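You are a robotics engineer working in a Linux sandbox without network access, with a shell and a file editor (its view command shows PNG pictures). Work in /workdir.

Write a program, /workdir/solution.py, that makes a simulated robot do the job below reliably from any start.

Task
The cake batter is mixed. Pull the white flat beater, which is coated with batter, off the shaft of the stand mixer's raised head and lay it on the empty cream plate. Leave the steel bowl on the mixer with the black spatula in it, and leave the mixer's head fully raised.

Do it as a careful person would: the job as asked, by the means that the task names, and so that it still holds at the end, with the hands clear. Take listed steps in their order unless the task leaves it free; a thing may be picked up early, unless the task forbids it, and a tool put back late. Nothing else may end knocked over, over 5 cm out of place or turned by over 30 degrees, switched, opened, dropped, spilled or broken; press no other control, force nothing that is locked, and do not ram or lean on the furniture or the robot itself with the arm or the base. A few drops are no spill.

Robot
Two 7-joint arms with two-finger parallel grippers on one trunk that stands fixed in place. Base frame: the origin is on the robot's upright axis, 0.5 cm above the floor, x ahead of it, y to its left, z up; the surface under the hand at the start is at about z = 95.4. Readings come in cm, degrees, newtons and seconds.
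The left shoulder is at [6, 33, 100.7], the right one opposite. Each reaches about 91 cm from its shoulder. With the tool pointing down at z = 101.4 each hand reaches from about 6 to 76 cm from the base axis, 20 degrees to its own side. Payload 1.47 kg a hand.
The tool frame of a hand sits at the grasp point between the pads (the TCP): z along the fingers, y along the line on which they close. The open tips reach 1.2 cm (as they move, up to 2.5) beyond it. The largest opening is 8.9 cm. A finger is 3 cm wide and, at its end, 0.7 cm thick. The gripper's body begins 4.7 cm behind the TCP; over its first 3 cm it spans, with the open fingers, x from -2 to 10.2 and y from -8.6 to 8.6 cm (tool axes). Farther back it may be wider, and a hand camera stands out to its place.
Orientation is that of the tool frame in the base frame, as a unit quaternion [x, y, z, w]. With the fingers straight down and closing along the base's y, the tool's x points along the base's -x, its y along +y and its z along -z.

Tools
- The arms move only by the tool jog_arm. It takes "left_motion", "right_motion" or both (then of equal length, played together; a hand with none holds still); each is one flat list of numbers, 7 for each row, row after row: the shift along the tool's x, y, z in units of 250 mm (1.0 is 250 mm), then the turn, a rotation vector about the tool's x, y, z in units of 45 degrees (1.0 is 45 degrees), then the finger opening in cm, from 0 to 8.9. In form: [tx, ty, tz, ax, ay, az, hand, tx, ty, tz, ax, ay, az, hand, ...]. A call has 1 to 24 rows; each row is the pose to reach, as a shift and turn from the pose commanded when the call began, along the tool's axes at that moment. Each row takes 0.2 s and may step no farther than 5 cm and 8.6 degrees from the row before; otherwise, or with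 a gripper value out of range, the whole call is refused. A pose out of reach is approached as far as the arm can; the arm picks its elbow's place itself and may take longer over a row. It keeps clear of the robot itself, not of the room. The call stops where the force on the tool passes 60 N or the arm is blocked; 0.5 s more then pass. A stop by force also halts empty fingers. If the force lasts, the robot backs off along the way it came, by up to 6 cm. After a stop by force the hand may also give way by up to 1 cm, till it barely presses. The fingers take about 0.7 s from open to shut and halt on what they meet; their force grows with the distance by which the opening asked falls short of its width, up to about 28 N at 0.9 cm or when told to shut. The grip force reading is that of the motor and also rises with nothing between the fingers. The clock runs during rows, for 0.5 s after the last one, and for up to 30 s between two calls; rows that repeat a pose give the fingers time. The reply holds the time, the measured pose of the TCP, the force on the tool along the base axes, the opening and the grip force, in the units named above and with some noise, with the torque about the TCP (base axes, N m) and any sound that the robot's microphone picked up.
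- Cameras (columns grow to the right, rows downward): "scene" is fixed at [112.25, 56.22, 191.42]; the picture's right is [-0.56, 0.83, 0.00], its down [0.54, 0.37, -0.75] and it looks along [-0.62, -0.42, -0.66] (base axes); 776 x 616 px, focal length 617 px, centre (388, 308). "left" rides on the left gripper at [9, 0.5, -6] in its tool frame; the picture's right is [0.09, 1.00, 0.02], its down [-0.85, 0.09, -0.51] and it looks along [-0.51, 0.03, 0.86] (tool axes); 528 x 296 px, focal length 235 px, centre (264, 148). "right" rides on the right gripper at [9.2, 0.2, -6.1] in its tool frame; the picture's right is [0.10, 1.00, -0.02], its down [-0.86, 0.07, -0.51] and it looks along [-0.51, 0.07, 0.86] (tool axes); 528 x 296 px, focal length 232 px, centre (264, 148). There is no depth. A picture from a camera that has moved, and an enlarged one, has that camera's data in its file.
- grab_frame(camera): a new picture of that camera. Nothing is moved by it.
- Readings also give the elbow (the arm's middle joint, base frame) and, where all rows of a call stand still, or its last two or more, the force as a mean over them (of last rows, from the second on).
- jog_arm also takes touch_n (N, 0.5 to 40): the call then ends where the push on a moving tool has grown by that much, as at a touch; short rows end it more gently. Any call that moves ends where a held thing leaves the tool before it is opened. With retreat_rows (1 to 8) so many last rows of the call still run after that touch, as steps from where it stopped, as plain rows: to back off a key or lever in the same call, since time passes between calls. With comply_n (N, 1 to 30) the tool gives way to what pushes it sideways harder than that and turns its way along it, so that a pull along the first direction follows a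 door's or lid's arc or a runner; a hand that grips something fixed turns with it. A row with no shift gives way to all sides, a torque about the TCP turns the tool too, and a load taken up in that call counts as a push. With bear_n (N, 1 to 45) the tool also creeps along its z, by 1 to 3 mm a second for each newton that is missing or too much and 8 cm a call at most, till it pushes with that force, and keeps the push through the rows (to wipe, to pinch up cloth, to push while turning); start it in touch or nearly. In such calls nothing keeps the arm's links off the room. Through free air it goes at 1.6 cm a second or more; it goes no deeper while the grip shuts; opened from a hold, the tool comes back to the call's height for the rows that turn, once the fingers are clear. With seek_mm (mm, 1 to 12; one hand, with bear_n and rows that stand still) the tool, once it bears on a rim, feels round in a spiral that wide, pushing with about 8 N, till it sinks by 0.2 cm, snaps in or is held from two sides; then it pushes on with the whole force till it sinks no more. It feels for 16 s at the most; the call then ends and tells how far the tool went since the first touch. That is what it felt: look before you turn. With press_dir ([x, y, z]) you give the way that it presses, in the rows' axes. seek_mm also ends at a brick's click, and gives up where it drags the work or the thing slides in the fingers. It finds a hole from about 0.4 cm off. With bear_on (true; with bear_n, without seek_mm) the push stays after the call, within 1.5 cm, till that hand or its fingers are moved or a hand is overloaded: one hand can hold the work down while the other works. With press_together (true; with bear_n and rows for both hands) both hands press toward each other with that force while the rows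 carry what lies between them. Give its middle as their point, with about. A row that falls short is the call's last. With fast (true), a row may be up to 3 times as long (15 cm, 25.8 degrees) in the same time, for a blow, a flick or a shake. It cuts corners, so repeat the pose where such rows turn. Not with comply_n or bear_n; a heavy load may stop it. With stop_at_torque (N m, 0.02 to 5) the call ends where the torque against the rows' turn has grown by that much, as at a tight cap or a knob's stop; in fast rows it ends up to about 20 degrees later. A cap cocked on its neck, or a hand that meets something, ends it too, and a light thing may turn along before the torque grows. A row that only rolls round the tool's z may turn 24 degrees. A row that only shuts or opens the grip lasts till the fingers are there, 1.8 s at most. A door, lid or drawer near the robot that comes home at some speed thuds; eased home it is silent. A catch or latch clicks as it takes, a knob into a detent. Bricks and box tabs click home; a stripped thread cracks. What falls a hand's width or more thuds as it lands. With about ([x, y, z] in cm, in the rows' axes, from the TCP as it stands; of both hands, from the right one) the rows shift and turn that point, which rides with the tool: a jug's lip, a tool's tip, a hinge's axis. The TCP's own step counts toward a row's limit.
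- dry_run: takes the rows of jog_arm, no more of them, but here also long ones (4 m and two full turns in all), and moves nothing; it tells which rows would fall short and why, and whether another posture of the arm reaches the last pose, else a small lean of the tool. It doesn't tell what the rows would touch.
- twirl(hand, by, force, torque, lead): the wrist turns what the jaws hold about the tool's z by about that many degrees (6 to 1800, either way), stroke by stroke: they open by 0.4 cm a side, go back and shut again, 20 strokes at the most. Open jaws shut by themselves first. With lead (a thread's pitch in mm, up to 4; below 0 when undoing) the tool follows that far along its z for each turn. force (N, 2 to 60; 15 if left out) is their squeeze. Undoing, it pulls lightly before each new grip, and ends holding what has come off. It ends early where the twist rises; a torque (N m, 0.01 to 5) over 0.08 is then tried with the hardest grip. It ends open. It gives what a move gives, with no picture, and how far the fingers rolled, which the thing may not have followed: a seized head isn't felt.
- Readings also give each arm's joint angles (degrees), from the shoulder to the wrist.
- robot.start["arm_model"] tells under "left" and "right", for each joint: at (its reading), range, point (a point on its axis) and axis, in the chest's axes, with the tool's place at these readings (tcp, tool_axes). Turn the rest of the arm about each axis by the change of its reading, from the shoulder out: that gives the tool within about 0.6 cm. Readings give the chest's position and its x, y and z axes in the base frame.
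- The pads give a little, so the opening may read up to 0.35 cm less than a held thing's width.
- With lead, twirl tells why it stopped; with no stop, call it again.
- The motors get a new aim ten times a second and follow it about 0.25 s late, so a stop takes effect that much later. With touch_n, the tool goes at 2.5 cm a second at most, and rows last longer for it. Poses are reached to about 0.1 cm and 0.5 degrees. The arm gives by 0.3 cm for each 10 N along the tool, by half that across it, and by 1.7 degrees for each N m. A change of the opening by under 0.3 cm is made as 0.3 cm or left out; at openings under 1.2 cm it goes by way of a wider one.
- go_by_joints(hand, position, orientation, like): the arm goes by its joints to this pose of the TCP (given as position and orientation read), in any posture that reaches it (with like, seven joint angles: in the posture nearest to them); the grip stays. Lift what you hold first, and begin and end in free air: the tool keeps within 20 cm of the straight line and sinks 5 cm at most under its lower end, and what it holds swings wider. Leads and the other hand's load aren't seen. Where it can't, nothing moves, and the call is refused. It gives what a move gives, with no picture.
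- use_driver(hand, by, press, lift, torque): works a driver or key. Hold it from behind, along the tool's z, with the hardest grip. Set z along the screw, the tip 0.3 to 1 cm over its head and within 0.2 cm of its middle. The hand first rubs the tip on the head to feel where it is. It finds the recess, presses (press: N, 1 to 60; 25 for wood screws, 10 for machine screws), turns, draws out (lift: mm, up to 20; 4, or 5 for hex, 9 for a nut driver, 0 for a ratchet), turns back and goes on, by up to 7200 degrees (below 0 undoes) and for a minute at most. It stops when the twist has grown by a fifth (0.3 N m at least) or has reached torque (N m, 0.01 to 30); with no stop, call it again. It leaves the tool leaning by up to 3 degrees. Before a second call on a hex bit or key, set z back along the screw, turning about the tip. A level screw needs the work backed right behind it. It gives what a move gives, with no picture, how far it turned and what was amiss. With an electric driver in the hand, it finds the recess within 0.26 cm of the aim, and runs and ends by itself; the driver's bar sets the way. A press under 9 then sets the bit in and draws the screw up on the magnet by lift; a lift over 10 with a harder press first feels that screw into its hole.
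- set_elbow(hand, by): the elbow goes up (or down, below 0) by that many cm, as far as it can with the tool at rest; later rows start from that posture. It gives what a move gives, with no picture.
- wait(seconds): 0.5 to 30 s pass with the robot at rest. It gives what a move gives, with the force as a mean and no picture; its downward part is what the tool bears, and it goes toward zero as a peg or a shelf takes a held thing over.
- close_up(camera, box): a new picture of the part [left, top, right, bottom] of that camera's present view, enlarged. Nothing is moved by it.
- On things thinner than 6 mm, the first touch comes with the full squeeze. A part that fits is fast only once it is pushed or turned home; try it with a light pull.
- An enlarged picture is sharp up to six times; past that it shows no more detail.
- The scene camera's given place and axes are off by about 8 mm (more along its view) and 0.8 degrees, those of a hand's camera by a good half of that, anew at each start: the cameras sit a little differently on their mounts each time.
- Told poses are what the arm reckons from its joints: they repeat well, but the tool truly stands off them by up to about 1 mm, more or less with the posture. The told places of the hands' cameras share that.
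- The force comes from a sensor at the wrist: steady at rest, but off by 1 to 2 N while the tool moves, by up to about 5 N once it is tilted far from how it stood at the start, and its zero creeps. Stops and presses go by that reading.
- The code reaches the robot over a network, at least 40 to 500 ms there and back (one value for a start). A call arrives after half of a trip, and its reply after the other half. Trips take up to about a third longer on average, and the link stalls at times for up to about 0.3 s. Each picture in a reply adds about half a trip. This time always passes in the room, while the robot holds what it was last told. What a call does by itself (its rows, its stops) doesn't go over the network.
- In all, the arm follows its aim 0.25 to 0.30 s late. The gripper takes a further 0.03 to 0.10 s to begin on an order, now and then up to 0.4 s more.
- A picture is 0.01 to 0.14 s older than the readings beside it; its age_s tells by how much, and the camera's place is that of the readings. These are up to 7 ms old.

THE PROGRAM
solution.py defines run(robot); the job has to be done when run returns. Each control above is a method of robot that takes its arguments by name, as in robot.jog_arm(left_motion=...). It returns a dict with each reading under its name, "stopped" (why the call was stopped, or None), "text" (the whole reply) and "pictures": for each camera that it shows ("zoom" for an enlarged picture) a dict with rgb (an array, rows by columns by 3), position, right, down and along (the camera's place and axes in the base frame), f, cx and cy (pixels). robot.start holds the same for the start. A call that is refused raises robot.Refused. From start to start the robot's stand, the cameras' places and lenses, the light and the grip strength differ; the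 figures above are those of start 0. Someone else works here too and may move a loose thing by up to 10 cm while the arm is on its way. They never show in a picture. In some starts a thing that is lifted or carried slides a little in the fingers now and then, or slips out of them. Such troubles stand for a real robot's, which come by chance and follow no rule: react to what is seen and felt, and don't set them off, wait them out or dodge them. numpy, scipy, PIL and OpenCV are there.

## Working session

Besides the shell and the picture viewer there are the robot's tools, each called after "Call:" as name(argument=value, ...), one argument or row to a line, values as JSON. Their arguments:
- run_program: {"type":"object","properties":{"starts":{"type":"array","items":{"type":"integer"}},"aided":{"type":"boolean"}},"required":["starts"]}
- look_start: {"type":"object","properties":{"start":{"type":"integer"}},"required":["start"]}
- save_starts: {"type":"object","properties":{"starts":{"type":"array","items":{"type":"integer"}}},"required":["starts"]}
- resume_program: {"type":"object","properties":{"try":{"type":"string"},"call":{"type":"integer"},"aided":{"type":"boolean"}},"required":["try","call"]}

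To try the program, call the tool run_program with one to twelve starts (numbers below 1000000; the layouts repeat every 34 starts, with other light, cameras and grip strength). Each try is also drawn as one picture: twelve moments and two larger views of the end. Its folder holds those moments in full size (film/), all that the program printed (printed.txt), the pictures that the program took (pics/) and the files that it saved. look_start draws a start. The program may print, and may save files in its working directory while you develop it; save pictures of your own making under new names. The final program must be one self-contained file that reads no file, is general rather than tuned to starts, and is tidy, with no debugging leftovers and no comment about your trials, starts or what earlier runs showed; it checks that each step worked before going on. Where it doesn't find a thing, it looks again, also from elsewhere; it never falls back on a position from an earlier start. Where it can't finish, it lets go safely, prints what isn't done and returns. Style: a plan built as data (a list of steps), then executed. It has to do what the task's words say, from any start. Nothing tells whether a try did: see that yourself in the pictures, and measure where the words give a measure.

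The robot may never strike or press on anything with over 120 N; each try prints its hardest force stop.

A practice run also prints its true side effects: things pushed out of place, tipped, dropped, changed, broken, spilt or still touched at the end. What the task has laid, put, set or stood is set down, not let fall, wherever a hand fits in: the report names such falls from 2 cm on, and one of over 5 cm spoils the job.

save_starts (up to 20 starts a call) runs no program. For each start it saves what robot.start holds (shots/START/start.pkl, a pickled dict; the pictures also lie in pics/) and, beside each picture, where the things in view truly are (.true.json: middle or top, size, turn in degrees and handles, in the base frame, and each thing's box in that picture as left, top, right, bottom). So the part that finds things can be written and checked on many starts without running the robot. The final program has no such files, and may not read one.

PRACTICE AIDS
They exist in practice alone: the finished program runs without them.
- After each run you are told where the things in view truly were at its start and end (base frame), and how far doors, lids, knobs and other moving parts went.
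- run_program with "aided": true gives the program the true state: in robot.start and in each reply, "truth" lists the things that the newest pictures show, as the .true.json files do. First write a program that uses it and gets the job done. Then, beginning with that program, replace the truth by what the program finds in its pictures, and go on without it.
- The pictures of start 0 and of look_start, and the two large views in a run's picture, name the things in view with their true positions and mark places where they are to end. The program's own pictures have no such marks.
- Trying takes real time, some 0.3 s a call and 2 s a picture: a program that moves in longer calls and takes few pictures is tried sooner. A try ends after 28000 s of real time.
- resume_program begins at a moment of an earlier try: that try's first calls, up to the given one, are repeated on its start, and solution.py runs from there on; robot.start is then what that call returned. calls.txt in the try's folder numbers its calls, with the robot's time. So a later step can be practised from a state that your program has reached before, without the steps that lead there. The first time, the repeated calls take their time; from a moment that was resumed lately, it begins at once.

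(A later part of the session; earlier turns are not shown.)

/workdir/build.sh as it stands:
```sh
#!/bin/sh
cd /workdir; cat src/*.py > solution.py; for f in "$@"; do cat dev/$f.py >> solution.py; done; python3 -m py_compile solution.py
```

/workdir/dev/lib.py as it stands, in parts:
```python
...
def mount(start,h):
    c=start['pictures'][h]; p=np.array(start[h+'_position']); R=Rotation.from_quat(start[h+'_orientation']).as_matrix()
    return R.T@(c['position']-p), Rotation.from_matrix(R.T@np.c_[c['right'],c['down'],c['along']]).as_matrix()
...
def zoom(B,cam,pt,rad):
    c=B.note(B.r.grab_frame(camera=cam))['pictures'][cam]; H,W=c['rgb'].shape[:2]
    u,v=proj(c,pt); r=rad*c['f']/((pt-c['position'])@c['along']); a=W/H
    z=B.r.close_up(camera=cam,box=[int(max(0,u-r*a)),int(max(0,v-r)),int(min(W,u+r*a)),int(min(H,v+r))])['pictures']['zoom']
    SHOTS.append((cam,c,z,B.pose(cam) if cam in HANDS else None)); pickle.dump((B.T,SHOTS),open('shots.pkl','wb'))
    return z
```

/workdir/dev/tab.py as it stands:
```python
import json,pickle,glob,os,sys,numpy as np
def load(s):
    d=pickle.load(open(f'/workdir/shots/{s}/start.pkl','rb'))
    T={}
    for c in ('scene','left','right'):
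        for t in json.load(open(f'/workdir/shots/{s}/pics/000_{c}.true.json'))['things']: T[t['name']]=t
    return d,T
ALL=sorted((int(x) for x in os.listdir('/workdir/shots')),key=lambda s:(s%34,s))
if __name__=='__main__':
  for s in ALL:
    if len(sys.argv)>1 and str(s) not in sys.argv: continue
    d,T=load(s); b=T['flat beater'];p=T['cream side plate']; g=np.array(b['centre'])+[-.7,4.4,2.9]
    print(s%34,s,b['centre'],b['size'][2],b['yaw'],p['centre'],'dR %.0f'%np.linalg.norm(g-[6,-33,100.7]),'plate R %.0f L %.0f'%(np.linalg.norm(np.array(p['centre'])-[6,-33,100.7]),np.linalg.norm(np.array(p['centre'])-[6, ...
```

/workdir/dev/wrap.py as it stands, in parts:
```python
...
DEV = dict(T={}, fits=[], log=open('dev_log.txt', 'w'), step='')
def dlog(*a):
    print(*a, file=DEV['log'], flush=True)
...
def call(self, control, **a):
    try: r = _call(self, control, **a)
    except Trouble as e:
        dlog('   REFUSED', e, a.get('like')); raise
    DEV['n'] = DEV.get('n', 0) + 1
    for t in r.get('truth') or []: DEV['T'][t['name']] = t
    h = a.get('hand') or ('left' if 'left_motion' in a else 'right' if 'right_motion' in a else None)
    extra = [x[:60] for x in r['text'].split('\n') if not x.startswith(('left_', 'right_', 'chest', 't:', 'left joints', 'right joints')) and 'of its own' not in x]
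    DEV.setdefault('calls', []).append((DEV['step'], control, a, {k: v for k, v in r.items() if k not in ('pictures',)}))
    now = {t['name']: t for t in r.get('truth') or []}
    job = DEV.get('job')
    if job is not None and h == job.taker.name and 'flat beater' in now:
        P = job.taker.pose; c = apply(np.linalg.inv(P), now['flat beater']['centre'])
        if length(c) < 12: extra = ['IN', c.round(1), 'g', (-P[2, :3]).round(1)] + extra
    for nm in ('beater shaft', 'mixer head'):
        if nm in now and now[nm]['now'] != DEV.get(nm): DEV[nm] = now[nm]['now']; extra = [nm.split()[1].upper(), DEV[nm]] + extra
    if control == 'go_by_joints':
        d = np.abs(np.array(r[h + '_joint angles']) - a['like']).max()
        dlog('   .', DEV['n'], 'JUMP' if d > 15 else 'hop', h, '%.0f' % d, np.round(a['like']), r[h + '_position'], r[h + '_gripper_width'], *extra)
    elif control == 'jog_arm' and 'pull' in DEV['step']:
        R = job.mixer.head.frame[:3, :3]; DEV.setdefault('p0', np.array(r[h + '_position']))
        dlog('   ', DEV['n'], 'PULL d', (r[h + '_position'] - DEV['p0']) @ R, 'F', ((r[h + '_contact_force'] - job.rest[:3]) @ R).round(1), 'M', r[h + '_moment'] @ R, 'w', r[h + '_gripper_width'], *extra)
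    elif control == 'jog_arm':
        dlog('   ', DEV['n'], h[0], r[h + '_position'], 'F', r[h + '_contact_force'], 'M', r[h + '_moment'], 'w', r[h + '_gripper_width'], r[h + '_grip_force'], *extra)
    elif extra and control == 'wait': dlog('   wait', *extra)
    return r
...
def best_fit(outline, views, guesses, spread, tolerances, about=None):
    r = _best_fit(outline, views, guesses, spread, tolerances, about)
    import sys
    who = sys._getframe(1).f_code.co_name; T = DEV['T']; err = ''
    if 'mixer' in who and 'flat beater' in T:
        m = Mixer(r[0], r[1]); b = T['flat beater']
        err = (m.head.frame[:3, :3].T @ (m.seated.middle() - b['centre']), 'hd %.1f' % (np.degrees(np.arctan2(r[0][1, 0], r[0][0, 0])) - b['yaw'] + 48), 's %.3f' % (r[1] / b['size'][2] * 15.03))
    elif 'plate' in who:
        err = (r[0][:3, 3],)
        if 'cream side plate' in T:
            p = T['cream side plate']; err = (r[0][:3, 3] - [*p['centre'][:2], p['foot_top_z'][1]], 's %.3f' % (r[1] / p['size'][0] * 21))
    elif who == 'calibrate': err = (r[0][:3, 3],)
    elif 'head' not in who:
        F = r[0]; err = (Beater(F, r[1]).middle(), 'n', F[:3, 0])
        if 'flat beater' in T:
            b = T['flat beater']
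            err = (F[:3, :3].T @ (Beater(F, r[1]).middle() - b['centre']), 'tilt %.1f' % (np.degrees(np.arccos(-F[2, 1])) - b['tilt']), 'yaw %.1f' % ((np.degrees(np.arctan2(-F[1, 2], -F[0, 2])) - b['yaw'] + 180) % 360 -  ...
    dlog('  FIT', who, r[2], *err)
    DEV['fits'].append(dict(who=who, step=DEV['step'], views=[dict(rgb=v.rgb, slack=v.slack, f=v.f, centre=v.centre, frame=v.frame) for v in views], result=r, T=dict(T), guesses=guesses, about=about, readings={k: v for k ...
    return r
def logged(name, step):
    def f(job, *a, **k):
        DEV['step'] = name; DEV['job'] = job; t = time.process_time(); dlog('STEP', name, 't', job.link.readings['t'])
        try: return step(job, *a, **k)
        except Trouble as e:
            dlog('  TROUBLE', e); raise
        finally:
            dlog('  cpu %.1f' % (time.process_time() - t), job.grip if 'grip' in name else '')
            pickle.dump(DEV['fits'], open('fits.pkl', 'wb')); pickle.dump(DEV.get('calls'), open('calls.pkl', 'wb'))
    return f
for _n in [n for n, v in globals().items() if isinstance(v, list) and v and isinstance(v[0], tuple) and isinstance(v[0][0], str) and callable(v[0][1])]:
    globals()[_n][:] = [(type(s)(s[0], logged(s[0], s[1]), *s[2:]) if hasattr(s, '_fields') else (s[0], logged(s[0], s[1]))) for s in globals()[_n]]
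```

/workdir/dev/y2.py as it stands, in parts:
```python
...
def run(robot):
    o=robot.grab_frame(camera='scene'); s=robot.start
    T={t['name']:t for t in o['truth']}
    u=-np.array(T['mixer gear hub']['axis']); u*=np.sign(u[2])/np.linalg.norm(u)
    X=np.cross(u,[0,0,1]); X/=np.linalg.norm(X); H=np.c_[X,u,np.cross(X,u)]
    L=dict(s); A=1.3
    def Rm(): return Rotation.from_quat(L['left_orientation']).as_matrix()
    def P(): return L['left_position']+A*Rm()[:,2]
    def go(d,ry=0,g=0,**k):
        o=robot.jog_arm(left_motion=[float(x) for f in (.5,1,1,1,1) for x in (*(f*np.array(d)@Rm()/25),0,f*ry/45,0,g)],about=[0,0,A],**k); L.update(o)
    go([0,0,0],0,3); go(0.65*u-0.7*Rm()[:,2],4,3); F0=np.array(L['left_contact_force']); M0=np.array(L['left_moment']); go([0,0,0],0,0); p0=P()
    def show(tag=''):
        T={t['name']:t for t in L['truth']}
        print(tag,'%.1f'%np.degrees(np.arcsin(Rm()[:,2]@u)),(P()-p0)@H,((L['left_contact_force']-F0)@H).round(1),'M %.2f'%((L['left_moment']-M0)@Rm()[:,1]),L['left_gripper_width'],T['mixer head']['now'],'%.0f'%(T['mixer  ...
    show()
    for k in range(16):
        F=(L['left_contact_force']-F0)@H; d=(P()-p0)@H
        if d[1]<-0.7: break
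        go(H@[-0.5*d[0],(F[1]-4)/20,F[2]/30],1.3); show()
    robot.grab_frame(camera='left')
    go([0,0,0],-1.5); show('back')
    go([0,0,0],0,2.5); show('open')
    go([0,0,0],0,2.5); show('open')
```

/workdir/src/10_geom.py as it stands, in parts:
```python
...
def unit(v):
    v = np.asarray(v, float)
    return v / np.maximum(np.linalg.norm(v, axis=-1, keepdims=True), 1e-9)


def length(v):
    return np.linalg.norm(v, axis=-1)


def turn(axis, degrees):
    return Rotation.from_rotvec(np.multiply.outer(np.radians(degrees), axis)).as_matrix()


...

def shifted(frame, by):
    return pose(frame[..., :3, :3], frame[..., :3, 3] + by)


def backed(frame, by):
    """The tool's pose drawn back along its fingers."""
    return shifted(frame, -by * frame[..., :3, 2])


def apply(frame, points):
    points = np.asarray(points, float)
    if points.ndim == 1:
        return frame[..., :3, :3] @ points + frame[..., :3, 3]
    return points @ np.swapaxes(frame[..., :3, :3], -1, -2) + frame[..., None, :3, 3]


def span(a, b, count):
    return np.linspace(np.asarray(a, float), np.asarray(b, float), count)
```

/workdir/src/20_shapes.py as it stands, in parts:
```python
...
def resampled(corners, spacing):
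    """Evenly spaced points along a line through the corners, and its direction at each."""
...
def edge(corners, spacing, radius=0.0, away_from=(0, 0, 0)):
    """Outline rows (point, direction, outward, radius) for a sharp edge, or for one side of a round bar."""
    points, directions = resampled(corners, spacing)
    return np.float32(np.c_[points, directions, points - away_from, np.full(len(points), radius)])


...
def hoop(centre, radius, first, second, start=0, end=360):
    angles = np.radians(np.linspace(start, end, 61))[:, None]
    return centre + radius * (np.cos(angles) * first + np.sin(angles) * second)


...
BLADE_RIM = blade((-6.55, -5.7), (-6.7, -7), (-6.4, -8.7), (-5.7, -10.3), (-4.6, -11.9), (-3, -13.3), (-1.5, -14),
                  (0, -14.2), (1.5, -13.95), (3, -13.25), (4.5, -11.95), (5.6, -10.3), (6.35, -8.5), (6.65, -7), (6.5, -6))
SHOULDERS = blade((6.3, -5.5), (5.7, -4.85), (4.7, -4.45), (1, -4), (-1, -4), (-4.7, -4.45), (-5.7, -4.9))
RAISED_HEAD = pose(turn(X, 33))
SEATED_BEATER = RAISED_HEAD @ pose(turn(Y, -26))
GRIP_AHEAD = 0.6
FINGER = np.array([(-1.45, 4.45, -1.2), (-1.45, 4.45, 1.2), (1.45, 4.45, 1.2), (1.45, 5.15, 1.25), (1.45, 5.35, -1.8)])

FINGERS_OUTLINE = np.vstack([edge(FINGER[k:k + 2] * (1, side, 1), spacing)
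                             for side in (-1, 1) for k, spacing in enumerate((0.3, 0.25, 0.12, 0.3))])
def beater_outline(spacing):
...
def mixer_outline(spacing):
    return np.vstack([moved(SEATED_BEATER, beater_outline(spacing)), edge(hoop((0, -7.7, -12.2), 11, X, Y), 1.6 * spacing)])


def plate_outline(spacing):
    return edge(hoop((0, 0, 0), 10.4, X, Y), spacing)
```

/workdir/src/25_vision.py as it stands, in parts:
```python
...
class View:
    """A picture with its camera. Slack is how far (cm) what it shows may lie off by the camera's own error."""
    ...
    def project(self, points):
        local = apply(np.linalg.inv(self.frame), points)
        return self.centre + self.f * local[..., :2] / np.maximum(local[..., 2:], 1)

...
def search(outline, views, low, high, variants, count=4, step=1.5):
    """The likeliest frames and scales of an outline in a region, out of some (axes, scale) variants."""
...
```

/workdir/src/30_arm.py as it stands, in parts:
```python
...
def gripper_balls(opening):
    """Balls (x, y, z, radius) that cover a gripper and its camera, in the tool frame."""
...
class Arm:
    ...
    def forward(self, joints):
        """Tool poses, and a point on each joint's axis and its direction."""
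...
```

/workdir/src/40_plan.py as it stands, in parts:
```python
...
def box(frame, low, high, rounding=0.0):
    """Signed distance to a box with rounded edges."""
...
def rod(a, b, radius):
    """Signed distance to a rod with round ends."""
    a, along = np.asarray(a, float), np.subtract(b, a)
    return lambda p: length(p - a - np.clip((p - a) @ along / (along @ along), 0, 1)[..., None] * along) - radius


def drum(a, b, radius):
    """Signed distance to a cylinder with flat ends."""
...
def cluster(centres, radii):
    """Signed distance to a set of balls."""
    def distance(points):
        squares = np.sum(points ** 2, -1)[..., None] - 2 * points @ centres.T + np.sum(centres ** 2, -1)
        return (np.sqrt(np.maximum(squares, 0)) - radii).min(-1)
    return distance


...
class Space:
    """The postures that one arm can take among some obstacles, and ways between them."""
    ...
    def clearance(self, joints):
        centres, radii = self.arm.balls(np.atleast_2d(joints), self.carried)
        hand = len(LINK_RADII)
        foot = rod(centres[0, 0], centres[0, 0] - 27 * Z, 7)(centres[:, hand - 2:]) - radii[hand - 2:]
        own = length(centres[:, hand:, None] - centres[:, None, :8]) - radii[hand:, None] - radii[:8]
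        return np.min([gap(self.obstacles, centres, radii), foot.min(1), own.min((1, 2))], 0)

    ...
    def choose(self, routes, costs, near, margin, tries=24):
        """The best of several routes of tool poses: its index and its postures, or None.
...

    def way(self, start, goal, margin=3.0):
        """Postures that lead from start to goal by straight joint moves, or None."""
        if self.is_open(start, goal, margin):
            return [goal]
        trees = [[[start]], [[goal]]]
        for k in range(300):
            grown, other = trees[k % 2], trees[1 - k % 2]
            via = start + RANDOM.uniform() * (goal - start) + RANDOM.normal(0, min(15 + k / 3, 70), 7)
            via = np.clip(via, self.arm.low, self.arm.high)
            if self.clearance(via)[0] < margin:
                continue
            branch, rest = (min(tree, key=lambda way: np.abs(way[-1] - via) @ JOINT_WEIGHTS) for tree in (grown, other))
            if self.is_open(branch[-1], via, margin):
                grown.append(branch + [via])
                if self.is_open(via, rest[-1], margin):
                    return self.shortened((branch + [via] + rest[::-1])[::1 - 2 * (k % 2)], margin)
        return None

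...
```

```bash
cd /workdir
python3 - <<'E'
import sys; sys.path.insert(0,'/workdir/dev')
from tab import *
print({(k,T[k]['now']) for s in ALL for T in [load(s)[1]] for k in T if 'now' in T[k]})
E
cat > src/00_head.py <<'E'
"""Pull the flat beater off the stand mixer and lay it on the plate.

Things are found by fitting line drawings of them to the edges in the pictures. The mixer's head would sink under the
pull, so one hand steadies it while the other pulls; a hand that has to work alone first eases the beater out of its
seat by spreading its fingers against the hub. Lengths are in cm, angles in degrees, forces in N.
"""

from collections import namedtuple
from contextlib import suppress
from itertools import product

import cv2
import numpy as np
from scipy import ndimage
from scipy.sparse.csgraph import dijkstra
from scipy.spatial.transform import Rotation

FULL_OPENING = 8.9
APPROACH_OPENING = 4.2
GRIP_AHEAD = 0.6  # from the TCP to the middle of the pads
GRIP_BELOW_MOUTH = 1.6
PULL_LENGTH = 3.0
STEADY_FORCE = 18
STEADIED_PULL_LIMIT = 45
LONE_PULL_LIMIT = 7
SIDE_FORCE = 2.7  # the pulling hand gives way sideways above this, so that the hub stays put
ARM_STIFFNESS = 28
HOVER = 9
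ATTEMPTS = 6

LINK_RADII = (6.5, 7, 6, 6, 6.5, 6.5, 6, 5.5, 5, 4.5, 5, 5.5, 5.5, 5.5)
JOINT_WEIGHTS = np.array([0.6, 1.0, 0.5, 0.7, 0.3, 0.5, 0.25])
STRAIGHT_ELBOW = 35
TONE_MIX = np.float32([[0.33, 0.8, 0.8], [0.33, 0.8, -0.8], [0.33, -1.6, 0]])
RANDOM = np.random.default_rng(0)


E
python3 - <<'E'
p='/workdir/src/20_shapes.py'; s=open(p).read()
s=s.replace("GRIP_AHEAD = 0.6\n","")
open(p,'w').write(s)

p='/workdir/src/40_plan.py'; s=open(p).read()
a=s.index("    def way(self"); 
s=s[:a]+'''    def way(self, start, goal, margin):
        """Postures that lead from start to goal by straight joint moves: the shortest way on a random map, or None."""
        if self.is_open(start, goal, margin):
            return [start, goal]
        vias = span(start, goal, 900) + RANDOM.normal(size=(900, 7)) * RANDOM.uniform(4, 45, (900, 1))
        vias = RANDOM.permutation(np.clip(vias, self.arm.low, self.arm.high))
        nodes = np.vstack([start, goal, vias[self.clearance(vias) > margin][:120]])
        places = self.arm.forward(nodes)[0][:, :3, 3]
        costs = length(places[:, None] - places) + 0.3 * np.abs(nodes[:, None] - nodes) @ JOINT_WEIGHTS + 5
        is_open = cache(lambda a, b: self.is_open(nodes[a], nodes[b], margin))
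        for _ in range(500):
            onward = dijkstra(costs, indices=1, return_predecessors=True)[1]
            if onward[0] < 0:
                break
            route = [0]
            while route[-1] != 1:
                route.append(onward[route[-1]])
            blocked = [leg for leg in zip(route, route[1:]) if not is_open(*leg)]
            if not blocked:
                return list(nodes[route])
            for a, b in blocked:
                costs[a, b] = costs[b, a] = np.inf
        return None

    def hops(self, a, b, longest):
        """A straight joint move, cut into pieces in which the tool goes nearly straight too."""
        track = self.arm.forward(span(a, b, 13))[0][:, :3, 3]
        sinks = min(track[0, 2], track[-1, 2]) - track[:, 2].min()
        if np.abs(b - a).max() < 30 and sinks < 2 and length(np.diff(track, axis=0)).sum() < longest:
            return [b]
        return self.hops(a, (a + b) / 2, longest) + self.hops((a + b) / 2, b, longest)


'''
open(p,'w').write(s)
p='/workdir/src/00_head.py'; s=open(p).read()
s=s.replace("from itertools","from functools import cache\nfrom itertools")
open(p,'w').write(s)
E
cat > src/50_things.py <<'E'
# ---------------------------------------------------------------- the things

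class Thing:
    """Something that was found: its frame, and its size against the drawings above."""

    def __init__(self, frame, scale):
        self.frame, self.scale = frame, scale

    def at(self, *point):
        return apply(self.frame, self.scale * np.array(point, float))

    def moved(self, motion):
        return type(self)(motion @ self.frame, self.scale)


class Beater(Thing):
    """Origin at the sleeve's mouth, x across the blade's plane, y up the shaft."""

    def middle(self):
        return self.at(0, -7.4, 0)

    def tip(self):
        return self.at(0, -14.2, 0)

    def balls(self):
        rim = resampled(BLADE_RIM + SHOULDERS, 1.2)[0]
        inside = [(0, a, b) for a in (-7, -9, -11, -12.5) for b in (-3, -1, 1, 3)]
        centres = np.vstack([rim, inside, span((0, -0.8, 0), (0, -5, 0), 5)])
        radii = np.r_[np.full(len(centres) - 5, 0.6), np.ones(5)]
        return np.c_[apply(self.frame, self.scale * centres), self.scale * radii]

    def grasp(self, roll, pitch):
        """A tool pose on the sleeve, camera over the blade: rolled round it from square on, and pitched to its mouth."""
        z = turn(Y, roll) @ turn(Z, pitch) @ X
        return self.frame @ pose(tool_axes(z, -Y), -GRIP_BELOW_MOUTH * self.scale * Y - GRIP_AHEAD * z)

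    def swung(self, angle):
        """The beater in a tool's frame, after it has pivoted between the pads, away from the camera."""
        return self.moved(pivot(GRIP_AHEAD * Z, turn(Y, -angle)))


class Head(Thing):
    """Origin at the mouth of the seated beater's sleeve, y up the shaft, z toward the nose."""

    def sunk(self, angle):
        return self.moved(pivot(self.at(0, 1, -15.4), turn(self.frame[:3, 0], angle)))

    def body(self):
        s = self.scale
        return [box(self.frame, s * np.array((-5.9, 4.6, -23)), s * np.array((5.9, 15.4, 7.7)), 2.5),
                drum(self.at(0, 1.6, 1.55), self.at(0, 5, 1.55), 3.7 * s),
                drum(self.at(0, 2.6, 1.55), self.at(0, 5, 1.55), 4.9 * s), rod(self.at(0, -1.2, 0), self.at(0, 2, 0), 0.6)]

    def press(self, swing, tilt):
        """A tool pose with the edge of the shut fingertips on the nose."""
        axes = tool_axes(turn(Z, swing) @ turn(Y, tilt) @ X, Z)
        return self.frame @ pose(axes, self.scale * np.array((0, 11.3, 7.6)) + axes @ (1.5, 0, -2.5))

    def wedge(self, pitch):
        """A tool pose with the fingertips beside the shaft, between the hub and the seated beater's shoulder."""
        axes = tool_axes(turn(Z, pitch) @ X, Z)
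        return self.frame @ pose(axes, self.scale * np.array((0, -1, 1.5)) + (0.5, 0, 1.5) + axes @ (0, 0, -2.2))


class Mixer(Thing):
    """Origin at the mouth of the seated beater's sleeve, y level toward the column, z up."""

    def __init__(self, frame, scale):
        super().__init__(frame, scale)
        self.head = Head(frame @ RAISED_HEAD, scale)
        self.seated = Beater(frame @ SEATED_BEATER, scale)
        self.across, self.up_shaft, self.to_nose = self.head.frame[:3, :3].T
        self.counter = self.at(0, 0, -33.9)[2]

    def block(self, low, high):
        return box(self.frame, self.scale * np.array(low), self.scale * np.array(high))

    def stand(self):
        """Column, foot, bowl and spatula."""
        return [self.block((-5.5, 3.5, -34), (5.5, 18, -8.5)), self.block((-10.7, -17, -34), (10.7, 21, -30)),
                drum(self.at(0, -7.7, -34), self.at(0, -7.7, -12), 11.2 * self.scale),
                rod(self.at(-2.9, -14, -16.6), self.at(-5.8, -21.8, -4.8), 1.3)]

    def surroundings(self):
        """Room left for whatever else stands on the counter: behind the mixer, beyond it and past the board."""
        return [self.block((-18, 26, -34), (90, 90, 12)), self.block((20, -8, -34), (90, 90, -16)),
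                self.block((-32, -160, -34), (90, -76, -12))]

    def worktop(self, height):
        return self.block((-32, -200, -130), (120, 200, -33.9 + height))


class Plate(Thing):
    """Origin at the middle of the rim."""

    def gap(self, frame, balls):
        """How high some balls in a frame are over the dish, or over the utensils that may lie round it."""
        centres = apply(frame, balls[:, :3]) - self.frame[:3, 3]
        surface = np.interp(length(centres[..., :2]) / self.scale, (5.5, 10.4, 12, 14), (-1.5, 0, 0, 4.5))
        return np.min(centres[..., 2] - self.scale * surface - balls[:, 3], -1)


E
python3 - <<'E'
p='/workdir/src/10_geom.py'; s=open(p).read()
s=s.replace('''def shifted(frame, by):''','''def pivot(point, rotation):
    return pose(rotation, point - rotation @ point)


def tool_axes(z, toward_camera):
    y = unit(np.cross(z, toward_camera))
    return np.c_[np.cross(y, z), y, z]


def shifted(frame, by):''')
open(p,'w').write(s)
E
cat > src/60_robot.py <<'E'
# ---------------------------------------------------------------- the robot

class Trouble(Exception):
    """A step did not work."""


class Refusal(Trouble):
    """A move was not made, because the robot or the planner saw no way to make it."""


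class Link:
    """Makes the robot's calls and keeps its latest readings."""

    def __init__(self, robot):
        self.robot, self.readings = robot, dict(robot.start)

    def call(self, control, **arguments):
        try:
            reply = getattr(self.robot, control)(**arguments)
        except self.robot.Refused as refusal:
            raise Refusal(f"{control} was refused: {refusal}") from None
        self.readings.update(reply)
        return reply


class Camera:
    def __init__(self, link, name, slack):
        self.link, self.name, self.slack, self.fix = link, name, slack, np.eye(4)

    def view(self, picture):
        return View(picture, self.slack, self.fix)

    def picture(self):
        return self.link.call("grab_frame", camera=self.name)["pictures"][self.name]

    def look(self, at=None, radius=0):
        """A new view: the whole picture, or a close-up of a ball round a point if that is in sight."""
        whole = self.view(self.picture())
        if at is None:
            return whole
        size, middle = np.array(whole.rgb.shape[1::-1]), whole.project(at)
        half = np.abs(whole.project(at + radius * np.vstack([np.eye(3), -np.eye(3)])) - middle).max() * size / size[1]
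        if np.any(middle < 0) or np.any(middle > size) or half[1] > 0.4 * size[1]:
            return whole
        middle = np.clip(middle, half, size - half)
        reply = self.link.call("close_up", camera=self.name, box=[int(v) for v in (*(middle - half), *(middle + half))])
        return self.view(reply["pictures"]["zoom"])


class SceneCamera(Camera):
    def __init__(self, link):
        super().__init__(link, "scene", 1.5)

    def align(self, outline, frame, scale):
        """Correct the camera's told place by an outline whose place the hand cameras have found."""
        view = View(self.picture(), 0)
        seen, _, match = best_fit(outline, [view], [(frame, scale)] * 4, (1.5, 1.5, 1.5, 0, 0, 0.8, 0), (1.5, 0.6, 0.25),
                                  pose(view.frame[:3, :3], frame[:3, 3]))
        if match[0] > 0.45:
            self.fix, self.slack = frame @ np.linalg.inv(seen), 0.5


class Hand(Camera):
    """An arm with its gripper and camera. In a tight place it keeps the poses that lead out again."""

    def __init__(self, link, name):
        super().__init__(link, name, 0.6)
        self.arm, self.opening, self.held, self.way_out = Arm(link.readings, name), FULL_OPENING, None, []
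        self.mount = View(link.robot.start["pictures"][name], 0, np.linalg.inv(self.pose))
        self.finger_views = [self.mount]

    def reading(self, what):
        return np.array(self.link.readings[f"{self.name}_{what}"], float)

    @property
    def pose(self):
        return pose(Rotation.from_quat(self.reading("orientation")).as_matrix(), self.reading("position"))

    @property
    def joints(self):
        return self.reading("joint angles")

    def carried(self):
        return np.vstack([gripper_balls(self.reading("gripper_width"))] + ([self.held.balls()] if self.held else []))

    def shape(self, postures=None):
        """The arm as an obstacle, as it stands or in some postures."""
        centres, radii = self.arm.balls(self.joints[None] if postures is None else postures, self.carried())
        return cluster(centres.reshape(-1, 3), np.tile(radii, len(centres)))

    def view(self, picture):
        return View(picture, self.slack, self.pose @ self.fix @ np.linalg.inv(self.pose))

    def calibrate(self):
        """Find where the camera truly sits from where it sees the open fingers."""
        self.finger_views = self.finger_views[-3:] + [View(self.picture(), 0, np.linalg.inv(self.pose))]
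        guesses = [(pose(place=k * self.mount.frame[:3, 2]), 1) for k in (-1.5, -0.7, 0, 0.7, 1.5)]
        seen, _, match = best_fit(FINGERS_OUTLINE, self.finger_views, guesses, (0.3, 0.3, 0.3, 0, 0, 0, 0), (0.2, 0.1, 0.05))
        if match.max() > 0.6:
            self.fix, self.slack = np.linalg.inv(seen), 0.2

    def vantages(self, eyes, target):
        """Tool poses that put the camera at one of the eyes, facing the target, either way up."""
        poses = []
        for eye in eyes:
            along = unit(np.subtract(target, eye))
            right = unit(np.cross(along, Z))
            rolled = np.c_[right, np.cross(along, right), along] @ turn(Z, (-30, 0, 30, 150, 180, 210))
            poses += list(pose(rolled, eye) @ np.linalg.inv(self.mount.frame))
        return np.array(poses)

    def act(self, control, **arguments):
        reply = self.link.call(control, **arguments)
        if self.held and self.reading("gripper_width") < 0.3:
            self.held = None
            raise Trouble("the beater slipped out of the fingers")
        return reply

    def rows(self, shifts, turns=(0, 0, 0), **options):
        """One jog; shifts and turns are in the tool's axes."""
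        shifts = np.array(shifts, float)
        table = np.c_[shifts / 25, np.broadcast_to(turns, shifts.shape) / 45, np.full(len(shifts), self.opening)]
        return self.act("jog_arm", **{f"{self.name}_motion": table.ravel().tolist()}, **options)

    def glide(self, target, step=2.0, **options):
        """Go straight to a pose; tells whether something stopped the hand."""
        for _ in range(6):
            change = np.linalg.inv(self.pose) @ target
            twist = Rotation.from_matrix(change[:3, :3]).as_rotvec(degrees=True)
            count = int(max(length(change[:3, 3]) / step, length(twist) / min(7, 5 * step))) + 1
            shares = np.arange(1, min(count, 24) + 1)[:, None] / count
            if self.rows(shares * change[:3, 3], shares * twist, **options)["stopped"]:
                return True
            if count <= 24:
                break
        return False

    def reach(self, target, step=2.0, **options):
        if self.glide(target, step, **options) or length(self.pose[:3, 3] - target[:3, 3]) > 1:
            raise Trouble(f"the {self.name} hand did not get where it was sent")

    def nudge(self, by):
        """Shift the commanded pose a little (base axes), then rest; gives the force on the tool."""
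        self.rows(np.outer((0.5, 1, 1, 1, 1), by @ self.pose[:3, :3]))
        return self.reading("contact_force")

    def settle(self):
        """Rest a moment; gives the force on the tool."""
        self.act("wait", seconds=0.5)
        return self.reading("contact_force")

    def set_fingers(self, opening):
        if opening != self.opening:
            self.opening = opening
            self.rows(np.zeros((3, 3)))

    def withdraw(self):
        while self.way_out:
            self.glide(self.way_out.pop(0), 1.2)

    def travel(self, space, goal):
        """Go to a posture along a free way, in short hops so that the arm keeps to that way."""
        for margin in (3, 2.5, 2, 2, 1.5, 1):
            way = space.way(self.joints, goal, margin)
            if way and all(self.hop(hop) for leg in zip(way, way[1:]) for hop in space.hops(*leg, 18 if self.held else 40)):
                return
        raise Refusal(f"the {self.name} arm found no free way")

    def hop(self, joints):
        """Go to a nearby posture; tells whether the arm took that one, and not another with the same tool pose."""
        tool = self.arm.forward(joints[None])[0][0]
        try:
            stopped = self.act("go_by_joints", hand=self.name, position=tool[:3, 3].tolist(), like=joints.tolist(),
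                               orientation=Rotation.from_matrix(tool[:3, :3]).as_quat().tolist())["stopped"]
        except Refusal:
            stopped = self.glide(tool)
        if stopped:
            raise Trouble(f"the {self.name} arm met something")
        return np.abs(self.joints - joints).max() < 20


E
cat > src/70_job.py <<'E'
# ---------------------------------------------------------------- the job

class Job:
    """What is known of the room, and the steps of the job."""

    def __init__(self, robot):
        self.link = Link(robot)
        self.scene, self.left, self.right = SceneCamera(self.link), Hand(self.link, "left"), Hand(self.link, "right")
        self.taker = self.right
        self.mixer = self.head = self.plate = self.beater = None
        self.grip = self.grip_postures = self.rest = self.laying = None
        self.wedge_tries, self.is_off, self.is_laid = 0, False, False

    def state(self):
        return "laid" if self.is_laid else "held" if self.taker.held else "loose" if self.is_off else "seated"

    # ---- moving about

    def other(self, hand):
        return self.left if hand is self.right else self.right

    def room(self, clutter=7):
        """The obstacles that stand still, with things up to some height lying anywhere on the counter."""
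        if self.mixer is None:
            return [box(pose(), (25, -200, 0), (200, 200, 108)), box(pose(), (42, -200, 0), (200, 200, 152))]
        return self.head.body() + self.mixer.stand() + self.mixer.surroundings() + [self.mixer.worktop(clutter)]

    def space(self, hand):
        obstacles = self.room() + [self.other(hand).shape()]
        if self.beater and not self.taker.held:
            balls = self.beater.balls()
            obstacles.append(cluster(balls[:, :3], balls[:, 3]))
        return Space(hand.arm, hand.carried(), obstacles)

    def travel(self, hand, goal):
        hand.withdraw()
        hand.travel(self.space(hand), goal)

    def face(self, hand, target, eyes):
        """Bring a hand's camera to one of the eyes, the first ones being the better, if there is a way."""
        hand.set_fingers(FULL_OPENING)
        poses = hand.vantages(eyes, target)
        costs = np.repeat(15 * np.arange(len(eyes)), len(poses) // len(eyes))
        choice = self.space(hand).choose(poses[:, None], costs, hand.joints, 2.5)
        if choice:
            with suppress(Refusal):
                self.travel(hand, choice[1][0])
        hand.settle()

    def overlook(self, hand, target, bearing=0):
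        """Bring a hand's camera over a place on the counter, from its shoulder's side."""
        home = unit((hand.arm.points[0] - target) * (1, 1, 0))
        self.face(hand, target, [target + far * turn(Z, bearing + aside) @ home + up * Z
                                 for far in (24, 34, 44, 56) for aside, up in ((0, 30), (15, 40), (-15, 40))])

    def back_off(self):
        """Take the hands off the mixer and out of tight places."""
        with suppress(Trouble):
            if self.taker.way_out and not self.taker.held:
                self.taker.set_fingers(3)
        for hand in (self.taker, self.other(self.taker)):
            with suppress(Trouble):
                hand.withdraw()

    # ---- finding things

    def find_mixer(self):
        headings = [(turn(Z, heading), 0.96) for heading in (-8, 8, 24)]
        cameras = (self.left, self.right, self.scene)
        for height, aside in ((134, 0), (145, 8), (126, -8)):
            for hand, y in ((self.right, -18), (self.left, 24)):
                self.face(hand, (62, 15 + aside, 118), [(x, y + aside, height + up) for x in (24, 28, 20) for up in (0, 5)])
                hand.calibrate()
            views = [camera.look() for camera in cameras]
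            guesses = search(mixer_outline(2.5), views, (40, -10, 105), (92, 50, 145), headings, 6)
            frame, scale, _ = best_fit(mixer_outline(1), views, guesses, (1, 1, 1, 0, 0, 6, 0.05), (1, 0.5, 0.25))
            views = [camera.look(Mixer(frame, scale).at(0, -6, -6), 13) for camera in cameras]
            frame, scale, match = best_fit(mixer_outline(0.6), views, [(frame, scale)] * 3,
                                           (0.4, 0.4, 0.4, 0, 0, 2, 0.015), (0.3, 0.15, 0.1))
            if match.mean() > 0.33:
                self.mixer = Mixer(frame, scale)
                self.head, self.beater = self.mixer.head, self.mixer.seated
                return
        raise Trouble("the mixer was not found")

    def spot_plate(self, cameras):
        """Look for the plate's rim in front of the mixer; tells whether it was seen."""
        views, (x, y, _) = [camera.look() for camera in cameras], self.mixer.at(3, -44, 0)
        if self.plate:
            heights, sizes, spread = (self.plate.frame[2, 3],), (self.plate.scale,), (1, 1, 0, 0, 0, 0, 0)
        else:
            heights, sizes = self.mixer.counter + np.array((2, 4)), self.mixer.scale * np.array((0.95, 1.05))
            spread = (1, 1, 0.6, 0, 0, 0, 0.03)
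        guesses = search(plate_outline(2), views, (x - 30, y - 30, heights[0]), (x + 30, y + 24, heights[-1]),
                         [(np.eye(3), size) for size in sizes])
        frame, scale, match = best_fit(plate_outline(1), views, guesses, spread, (1, 0.5, 0.25))
        seen = match.max() > 0.5 if self.plate else np.sort(match)[-2] > 0.55
        if seen:
            self.plate = Plate(frame, scale)
        return seen

    def find_plate(self):
        self.plate = None
        for aside, bearing in ((0, 0), (-12, 25), (12, -25)):
            self.overlook(self.right, self.mixer.at(3, aside - 44, -31), bearing)
            self.right.calibrate()
            if aside:
                self.overlook(self.left, self.mixer.at(3, aside - 44, -31))
            if self.spot_plate((self.left, self.right, self.scene)):
                rim = hoop(apply(np.linalg.inv(self.mixer.frame), self.plate.frame[:3, 3]), PLATE_RADIUS * self.plate.scale, X, Y)
                self.scene.align(np.vstack([mixer_outline(1), edge(rim / self.mixer.scale, 1)]), self.mixer.frame, self.mixer.scale)
                return
        raise Trouble("the plate was not found")

    def plate_has_moved(self):
        """Look at the plate again, with the free hand's camera too if the others don't show it."""
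        before, free = self.plate.frame[:3, 3], self.other(self.taker)
        for bearing in (None, 0, 25, -25):
            if bearing is not None:
                self.overlook(free, before, bearing)
            if self.spot_plate((self.taker, free, self.scene)):
                return length(self.plate.frame[:3, 3] - before) > 1.2
        raise Trouble("the plate was lost from sight")

    def measure_beater(self, views, spread, least=0.25):
        guesses = [(self.beater.frame, self.beater.scale)] * 3
        frame, scale, match = best_fit(beater_outline(0.5), views, guesses, spread, (0.8 * spread[0], 0.2, 0.1))
        if match.mean() < least:
            raise Trouble("the beater is not where it was expected")
        self.beater = Beater(frame, scale)

    def measure_held(self):
        """See how the beater sits in the fingers: it may have pivoted or slid between the pads."""
        hand, held = self.taker, self.taker.held
        views = [hand.look(), self.scene.look(apply(hand.pose, held.middle()), 14)]
        pinch = hand.pose @ pose(tool_axes(Y, held.frame[:3, 1]), GRIP_AHEAD * Z)
        fits = [fit(beater_outline(0.7), views, hand.pose @ held.swung(swing).frame, held.scale,
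                    (0.4, 0.4, 0.03, 4, 0, 6, 0), (0.5, 0.25, 0.12), pinch) for swing in (0, 0, -12, 12, 25, 40, 55, 70, 85)]
        frame, scale, match = fits[np.argmax([found[2].sum() + 0.08 * (k < 2) for k, found in enumerate(fits)])]
        if match.mean() > 0.2:
            hand.held = Beater(np.linalg.inv(hand.pose) @ frame, scale)

    # ---- taking the beater off

    def lift(self):
        return self.mixer.frame[:3, :3] @ (0, -2, 6)

    def choose_grip(self):
        """The right hand takes the beater if it can; the farther the plate, the more the hand has to lean over it."""
        grips = list(product(range(24, 55, 6), (-6, 0, 6, 12)))
        routes = []
        for grip in grips:
            grasp = self.beater.grasp(*grip)
            off = shifted(grasp, -PULL_LENGTH * self.mixer.up_shaft)
            routes.append([grasp, backed(grasp, 7), backed(grasp, 15), backed(grasp, 7), off, shifted(off, self.lift())])
        for hand in (self.right, self.left):
            distance = length(self.plate.frame[:3, 3] - hand.arm.points[1])
            best = np.interp(distance, (70, 84), (27, 45)), np.interp(distance, (76, 86), (6, -4))
            space = Space(hand.arm, gripper_balls(APPROACH_OPENING), self.room())
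            choice = space.choose(routes, 8 * np.abs(np.subtract(grips, best)).sum(1), hand.joints, 0.8)
            if choice:
                self.taker, self.grip, self.grip_postures = hand, grips[choice[0]], choice[1]
                return
        raise Trouble("the beater is out of reach")

    def spare_head(self):
        """Keep the coming pull from lowering the head."""
        if self.taker is self.right:
            self.steady_head(self.left)
        else:
            self.loosen_beater(self.left)

    def steady_head(self, hand):
        mixer = self.mixer
        hand.set_fingers(0)
        leans = list(product((-30, -15, 0, 15, 30), (9, 16, 24, 32)))
        routes = [[shifted(mixer.head.press(*lean), k * mixer.to_nose) for k in (3.5, 6)] for lean in leans]
        space = Space(hand.arm, hand.carried(), self.room() + [self.taker.shape(self.grip_postures[:5])])
        choice = space.choose(routes, [abs(swing) + abs(tilt - 24) for swing, tilt in leans], hand.joints, 1.0)
        if choice is None:
            raise Trouble("the mixer's head is out of reach")
        over = routes[choice[0]][0]
        self.travel(hand, choice[1][1])
        self.measure_beater([self.scene.look(self.beater.middle(), 12), self.taker.look()], (0.1, 0, 0, 0, 0, 0, 0), 0.15)
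        hand.way_out = [over, backed(over, 14)]
        hand.reach(over)
        rest = hand.settle()
        if not hand.glide(shifted(over, -5 * mixer.to_nose), 0.25, touch_n=5):
            raise Trouble("the fingers did not meet the mixer's head")
        wanted = rest + STEADY_FORCE * unit(mixer.to_nose - 0.2 * mixer.up_shaft)
        lacking = wanted - hand.reading("contact_force")
        for _ in range(8):
            lacking = wanted - hand.nudge(-lacking / ARM_STIFFNESS)
            if lacking @ mixer.to_nose < 3:
                return
        if lacking @ mixer.to_nose > STEADY_FORCE / 2:
            raise Trouble("the mixer's head gives way")

    def approach(self, hand, target, spread, opening):
        """Bring the fingers from some way back to a pose that goes with the beater, looking at it twice on the way."""
        hand.settle()
        hand.calibrate()
        views = [hand.look()]
        self.measure_beater(views, spread)
        hand.way_out, hand.opening = [hand.pose], opening
        hand.reach(backed(target(), 5.5))
        hand.settle()
        self.measure_beater(views + [hand.look()], spread)
        hand.way_out.insert(0, backed(target(), 5.5))
        hand.reach(backed(target(), 4.5))
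        return hand.glide(target(), 0.4, touch_n=6)

    def loosen_beater(self, hand):
        """Spread the fingers between the hub and the beater's shoulder, so far that it hangs loosely on the shaft."""
        def wedge():
            return shifted(self.head.wedge(12), self.beater.at(0, -3, 0) - self.head.at(0, -3, 0))

        up, snug = self.mixer.up_shaft, 5.4 * self.mixer.scale - 1.6
        route = [backed(wedge(), back) for back in (5, 10, 15)]
        choice = Space(hand.arm, gripper_balls(snug), self.room()).choose([route], 0, self.grip_postures[2], 0.5, 100)
        if choice is None:
            raise Trouble("the beater's shoulder is out of reach")
        self.travel(hand, choice[1][2])
        if self.approach(hand, wedge, (0.4, 0.4, 0.4, 0, 2, 0, 0), snug - 1.4):
            raise Trouble("the fingers did not get in beside the shaft")
        rest = hand.settle()
        self.wedge_tries += 1
        for opening in np.arange(snug - 1.05, snug + 0.4 + 0.35 * min(self.wedge_tries, 2), 0.35):
            hand.set_fingers(opening)
            hand.nudge((hand.reading("contact_force") - rest) @ up / ARM_STIFFNESS * up)
        hand.set_fingers(snug - 1.4)
        hand.withdraw()
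        hand.set_fingers(FULL_OPENING)

    def grip_sleeve(self):
        hand = self.taker
        self.travel(hand, self.grip_postures[2])
        droop = 4 if self.wedge_tries else 0
        if self.approach(hand, lambda: self.beater.grasp(*self.grip), (0.4, 0.4, 0.4, droop, 2, droop, 0), APPROACH_OPENING):
            raise Trouble("the fingers met something beside the sleeve")
        self.rest = hand.settle()
        hand.set_fingers(0)
        if abs(hand.reading("gripper_width") - 2 * self.beater.scale) > 0.4:
            raise Trouble("the fingers did not close on the sleeve")

    def pull(self):
        hand, up = self.taker, self.mixer.up_shaft
        limit = STEADIED_PULL_LIMIT if hand is self.right else LONE_PULL_LIMIT
        began, load, gone = hand.pose, np.zeros(3), 0
        for _ in range(45):
            side = load - (load @ up) * up
            give = unit(side) * max(length(side) - SIDE_FORCE, 0) / ARM_STIFFNESS
            step = 0.15 if gone < 1.5 else PULL_LENGTH - gone
            load = hand.nudge(give + 0.02 * self.mixer.across - step * up) - self.rest
            gone = (began - hand.pose)[:3, 3] @ up
            if gone > PULL_LENGTH - 0.3 or load @ up > limit:
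                break
        if load @ up > 2 or gone < 2:
            hand.nudge(load / ARM_STIFFNESS)
            hand.glide(began, 0.4)
            raise Trouble("the beater did not come off")
        hand.held, hand.way_out, self.is_off = self.beater.moved(np.linalg.inv(began)), [], True

    def release_head(self):
        self.other(self.taker).withdraw()

    def lift_clear(self):
        self.taker.reach(shifted(self.taker.pose, self.lift()), 0.5, touch_n=8)

    # ---- laying it on the plate

    def layings(self, held):
        """Tool poses in which the beater lies about flat and just meets the plate, and how poor each of them is."""
        middle = self.plate.frame[:3, 3]
        inward = unit((self.taker.arm.points[0] - middle) * (1, 1, 0))
        heading, nod, bank, short = np.transpose(list(product(range(0, 360, 15), (0, 6), (-24, -12, 0, 12, 24), (0, 1.5, 3))))
        axes = turn(Z, heading) @ turn(X, nod) @ turn(Y, bank + 90 * np.sign(held.frame[2, 0]))
        tools = pose(axes, middle + np.outer(short, inward)) @ np.linalg.inv(pose(held.frame[:3, :3], held.middle()))
        sink = np.minimum(self.plate.gap(tools, held.balls()), self.plate.gap(tools, gripper_balls(2 * held.scale + 1)))
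        fall = np.maximum(0.4 * self.plate.scale - sink, 0)
        kept = (tools[:, :3, 2] @ inward < 0.3) & (fall < 3.5)
        return shifted(tools, np.outer(-sink, Z))[kept], (60 * fall + 40 * short)[kept]

    def carry(self):
        """Hover over the plate. A beater that hangs askew is to meet it tip first and pivot back as the hand sinks."""
        hand, held = self.taker, self.taker.held
        space = Space(hand.arm, hand.carried()[:3], self.room(6))
        swung = np.degrees(np.arctan2(-held.frame[2, 1], -held.frame[0, 1]))
        for back in (swung - min(swung, 20), swung - 30, swung):
            tools, costs = self.layings(held.swung(-back))
            arc = [held.swung(-back).tip() - held.swung(-back * k).tip() for k in (0, 0.33, 0.67, 1)]
            for batch in np.array_split(np.argsort(costs), len(costs) // 80 + 1)[:len(costs)]:
                paths = tools[batch, None] @ pose(np.tile(np.eye(3), (4, 1, 1)), arc)
                routes = np.stack([paths[:, -1], paths[:, 0], shifted(paths[:, 0], HOVER * Z)], 1)
                choice = space.choose(routes, costs[batch], hand.joints, 1.0, 10)
                if choice:
                    self.laying = paths[choice[0]]
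                    self.travel(hand, choice[1][2])
                    return
        raise Trouble("the plate is out of reach")

    def make_way(self):
        """Where the left hand carries, the right one leaves the room over the plate to it."""
        if self.taker is self.left:
            middle = self.plate.frame[:3, 3]
            self.face(self.right, middle, [(x, middle[1] - 28, middle[2] + up) for x in (36, 30) for up in (34, 42)])

    def line_up(self):
        for _ in range(4):
            self.taker.settle()
            before = self.taker.held.middle()
            self.measure_held()
            if not self.plate_has_moved() and length(self.taker.held.middle() - before) < 1:
                return
            self.carry()

    def lay(self):
        hand, end = self.taker, self.laying[-1]
        hand.way_out = [hand.pose]
        for tool in self.laying:
            if length(tool[:3, 3] + 2 * Z - hand.pose[:3, 3]) > 1:
                hand.glide(shifted(tool, 2 * Z), 0.5, touch_n=6)
        if not hand.glide(shifted(end, -3 * Z), 0.25, touch_n=4) or hand.pose[2, 3] > end[2, 3] + 3:
            raise Trouble("the plate was not felt where it was seen")
        if self.plate_has_moved():
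            raise Trouble("the plate was moved")
        self.beater, hand.held = hand.held.moved(hand.pose), None
        hand.opening = hand.reading("gripper_width") + 1
        hand.nudge(0.25 * Z)
        hand.way_out = [backed(hand.pose, 4), shifted(backed(hand.pose, 8), 8 * Z)]
        hand.withdraw()

    def check_beater(self):
        self.overlook(self.taker, self.plate.frame[:3, 3])
        self.plate_has_moved()
        self.measure_beater([camera.look(self.beater.middle(), 13) for camera in (self.taker, self.scene)], (1, 1, 1, 8, 8, 8, 0), 0.35)
        off = self.beater.middle() - self.plate.frame[:3, 3]
        if length(off[:2]) > 4.5 * self.plate.scale or abs(off[2]) > 2.5:
            raise Trouble("the beater does not lie on the plate")
        self.is_laid = True


Step = namedtuple("Step", "name action")

TAKE_OFF = [
    Step("find the mixer", Job.find_mixer),
    Step("find the plate", Job.find_plate),
    Step("choose a grip", Job.choose_grip),
    Step("keep the head from sinking", Job.spare_head),
    Step("grip the beater's sleeve", Job.grip_sleeve),
    Step("pull the beater off", Job.pull),
    Step("let go of the head", Job.release_head),
    Step("lift the beater clear", Job.lift_clear),
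]
LAY_DOWN = [
    Step("see how the beater is held", Job.measure_held),
    Step("make way", Job.make_way),
    Step("carry the beater to the plate", Job.carry),
    Step("line it up", Job.line_up),
    Step("lay it on the plate", Job.lay),
    Step("see that it lies there", Job.check_beater),
]
PLANS = {"seated": TAKE_OFF + LAY_DOWN, "held": LAY_DOWN, "loose": [], "laid": []}


def run(robot):
    job = Job(robot)
    for _ in range(ATTEMPTS):
        plan = list(PLANS[job.state()])
        try:
            while plan:
                plan[0].action(job)
                plan.pop(0)
            return
        except Trouble as trouble:
            print(f"could not {plan[0].name}: {trouble}")
            job.back_off()
    print("not done:", ", ".join(step.name for step in plan))
E
python3 - <<'E'
p='/workdir/src/20_shapes.py'; s=open(p).read()
s=s.replace("hoop((0, 0, 0), 10.4, X, Y)","hoop((0, 0, 0), PLATE_RADIUS, X, Y)").replace("RAISED_HEAD = pose","PLATE_RADIUS = 10.4\nRAISED_HEAD = pose")
open(p,'w').write(s)
p='/workdir/dev/wrap.py'; s=open(p).read()
a=s.index("for _n in [n for n")
s=s[:a]+'''PLANS = {k: [Step(s.name, logged(s.name, s.action)) for s in v] for k, v in PLANS.items()}
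_mh = Job.measure_held
def mh(self):
    DEV['seen'] = []; before = self.taker.held
    _mh(self)
    h = self.taker.held; b = h.moved(self.taker.pose)
    record('measure_held', DEV['seen'], (b.frame, b.scale, np.array([v.match(beater_outline(0.7), b.frame[None], b.scale, 0.25)[0] for v in DEV['seen']])), [(before.frame, before.scale)], None)
    dlog('  FIT   pitch %.0f roll %.0f' % (-np.degrees(np.arctan2(-h.frame[2, 1], -h.frame[0, 1])), np.degrees(np.arcsin(-h.frame[1, 0]))), 'grip at', apply(np.linalg.inv(h.frame), GRIP_AHEAD * Z))
Job.measure_held = mh
PLANS = {k: [Step(s.name, logged(s.name, mh)) if 'is held' in s.name else s for s in v] for k, v in PLANS.items()}
_look = Camera.look
def look(self, *a, **k):
    v = _look(self, *a, **k); DEV.setdefault('seen', []).append(v); return v
Camera.look = look
'''
s=s.replace("""    who = sys._getframe(1).f_code.co_name; T = DEV['T']; err = ''
""","""    return record(sys._getframe(1).f_code.co_name, views, r, guesses, about)
def record(who, views, r, guesses, about):
    T = DEV['T']; err = ''
""").replace("elif who == 'calibrate': err = (r[0][:3, 3],)","elif who == 'calibrate': err = (r[0][:3, 3],)\n    elif who == 'align': err = ((r[0] - guesses[0][0])[:3, 3],)")
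s=s.replace("readings={k: v","taker=DEV['job'].taker.name, readings={k: v")
s=s.replace("""            pickle.dump(DEV['fits'], open('fits.pkl', 'wb')); pickle.dump(DEV.get('calls'), open('calls.pkl', 'wb'))
""","")
s+='''_run = run
def run(robot):
    try: _run(robot)
    finally: pickle.dump(DEV['fits'], open('fits.pkl', 'wb')); pickle.dump(DEV.get('calls'), open('calls.pkl', 'wb'))
'''
open(p,'w').write(s)
E
echo 'ATTEMPTS = 1' > dev/once.py; sed -i '1i\\' dev/once.py; ./build.sh once wrap
```

```text
{('mixer head', 57.0), ('mixer gear hub', 0.0), ('mixer speed dial', 0.0), ('beater shaft', 0.0)}
```

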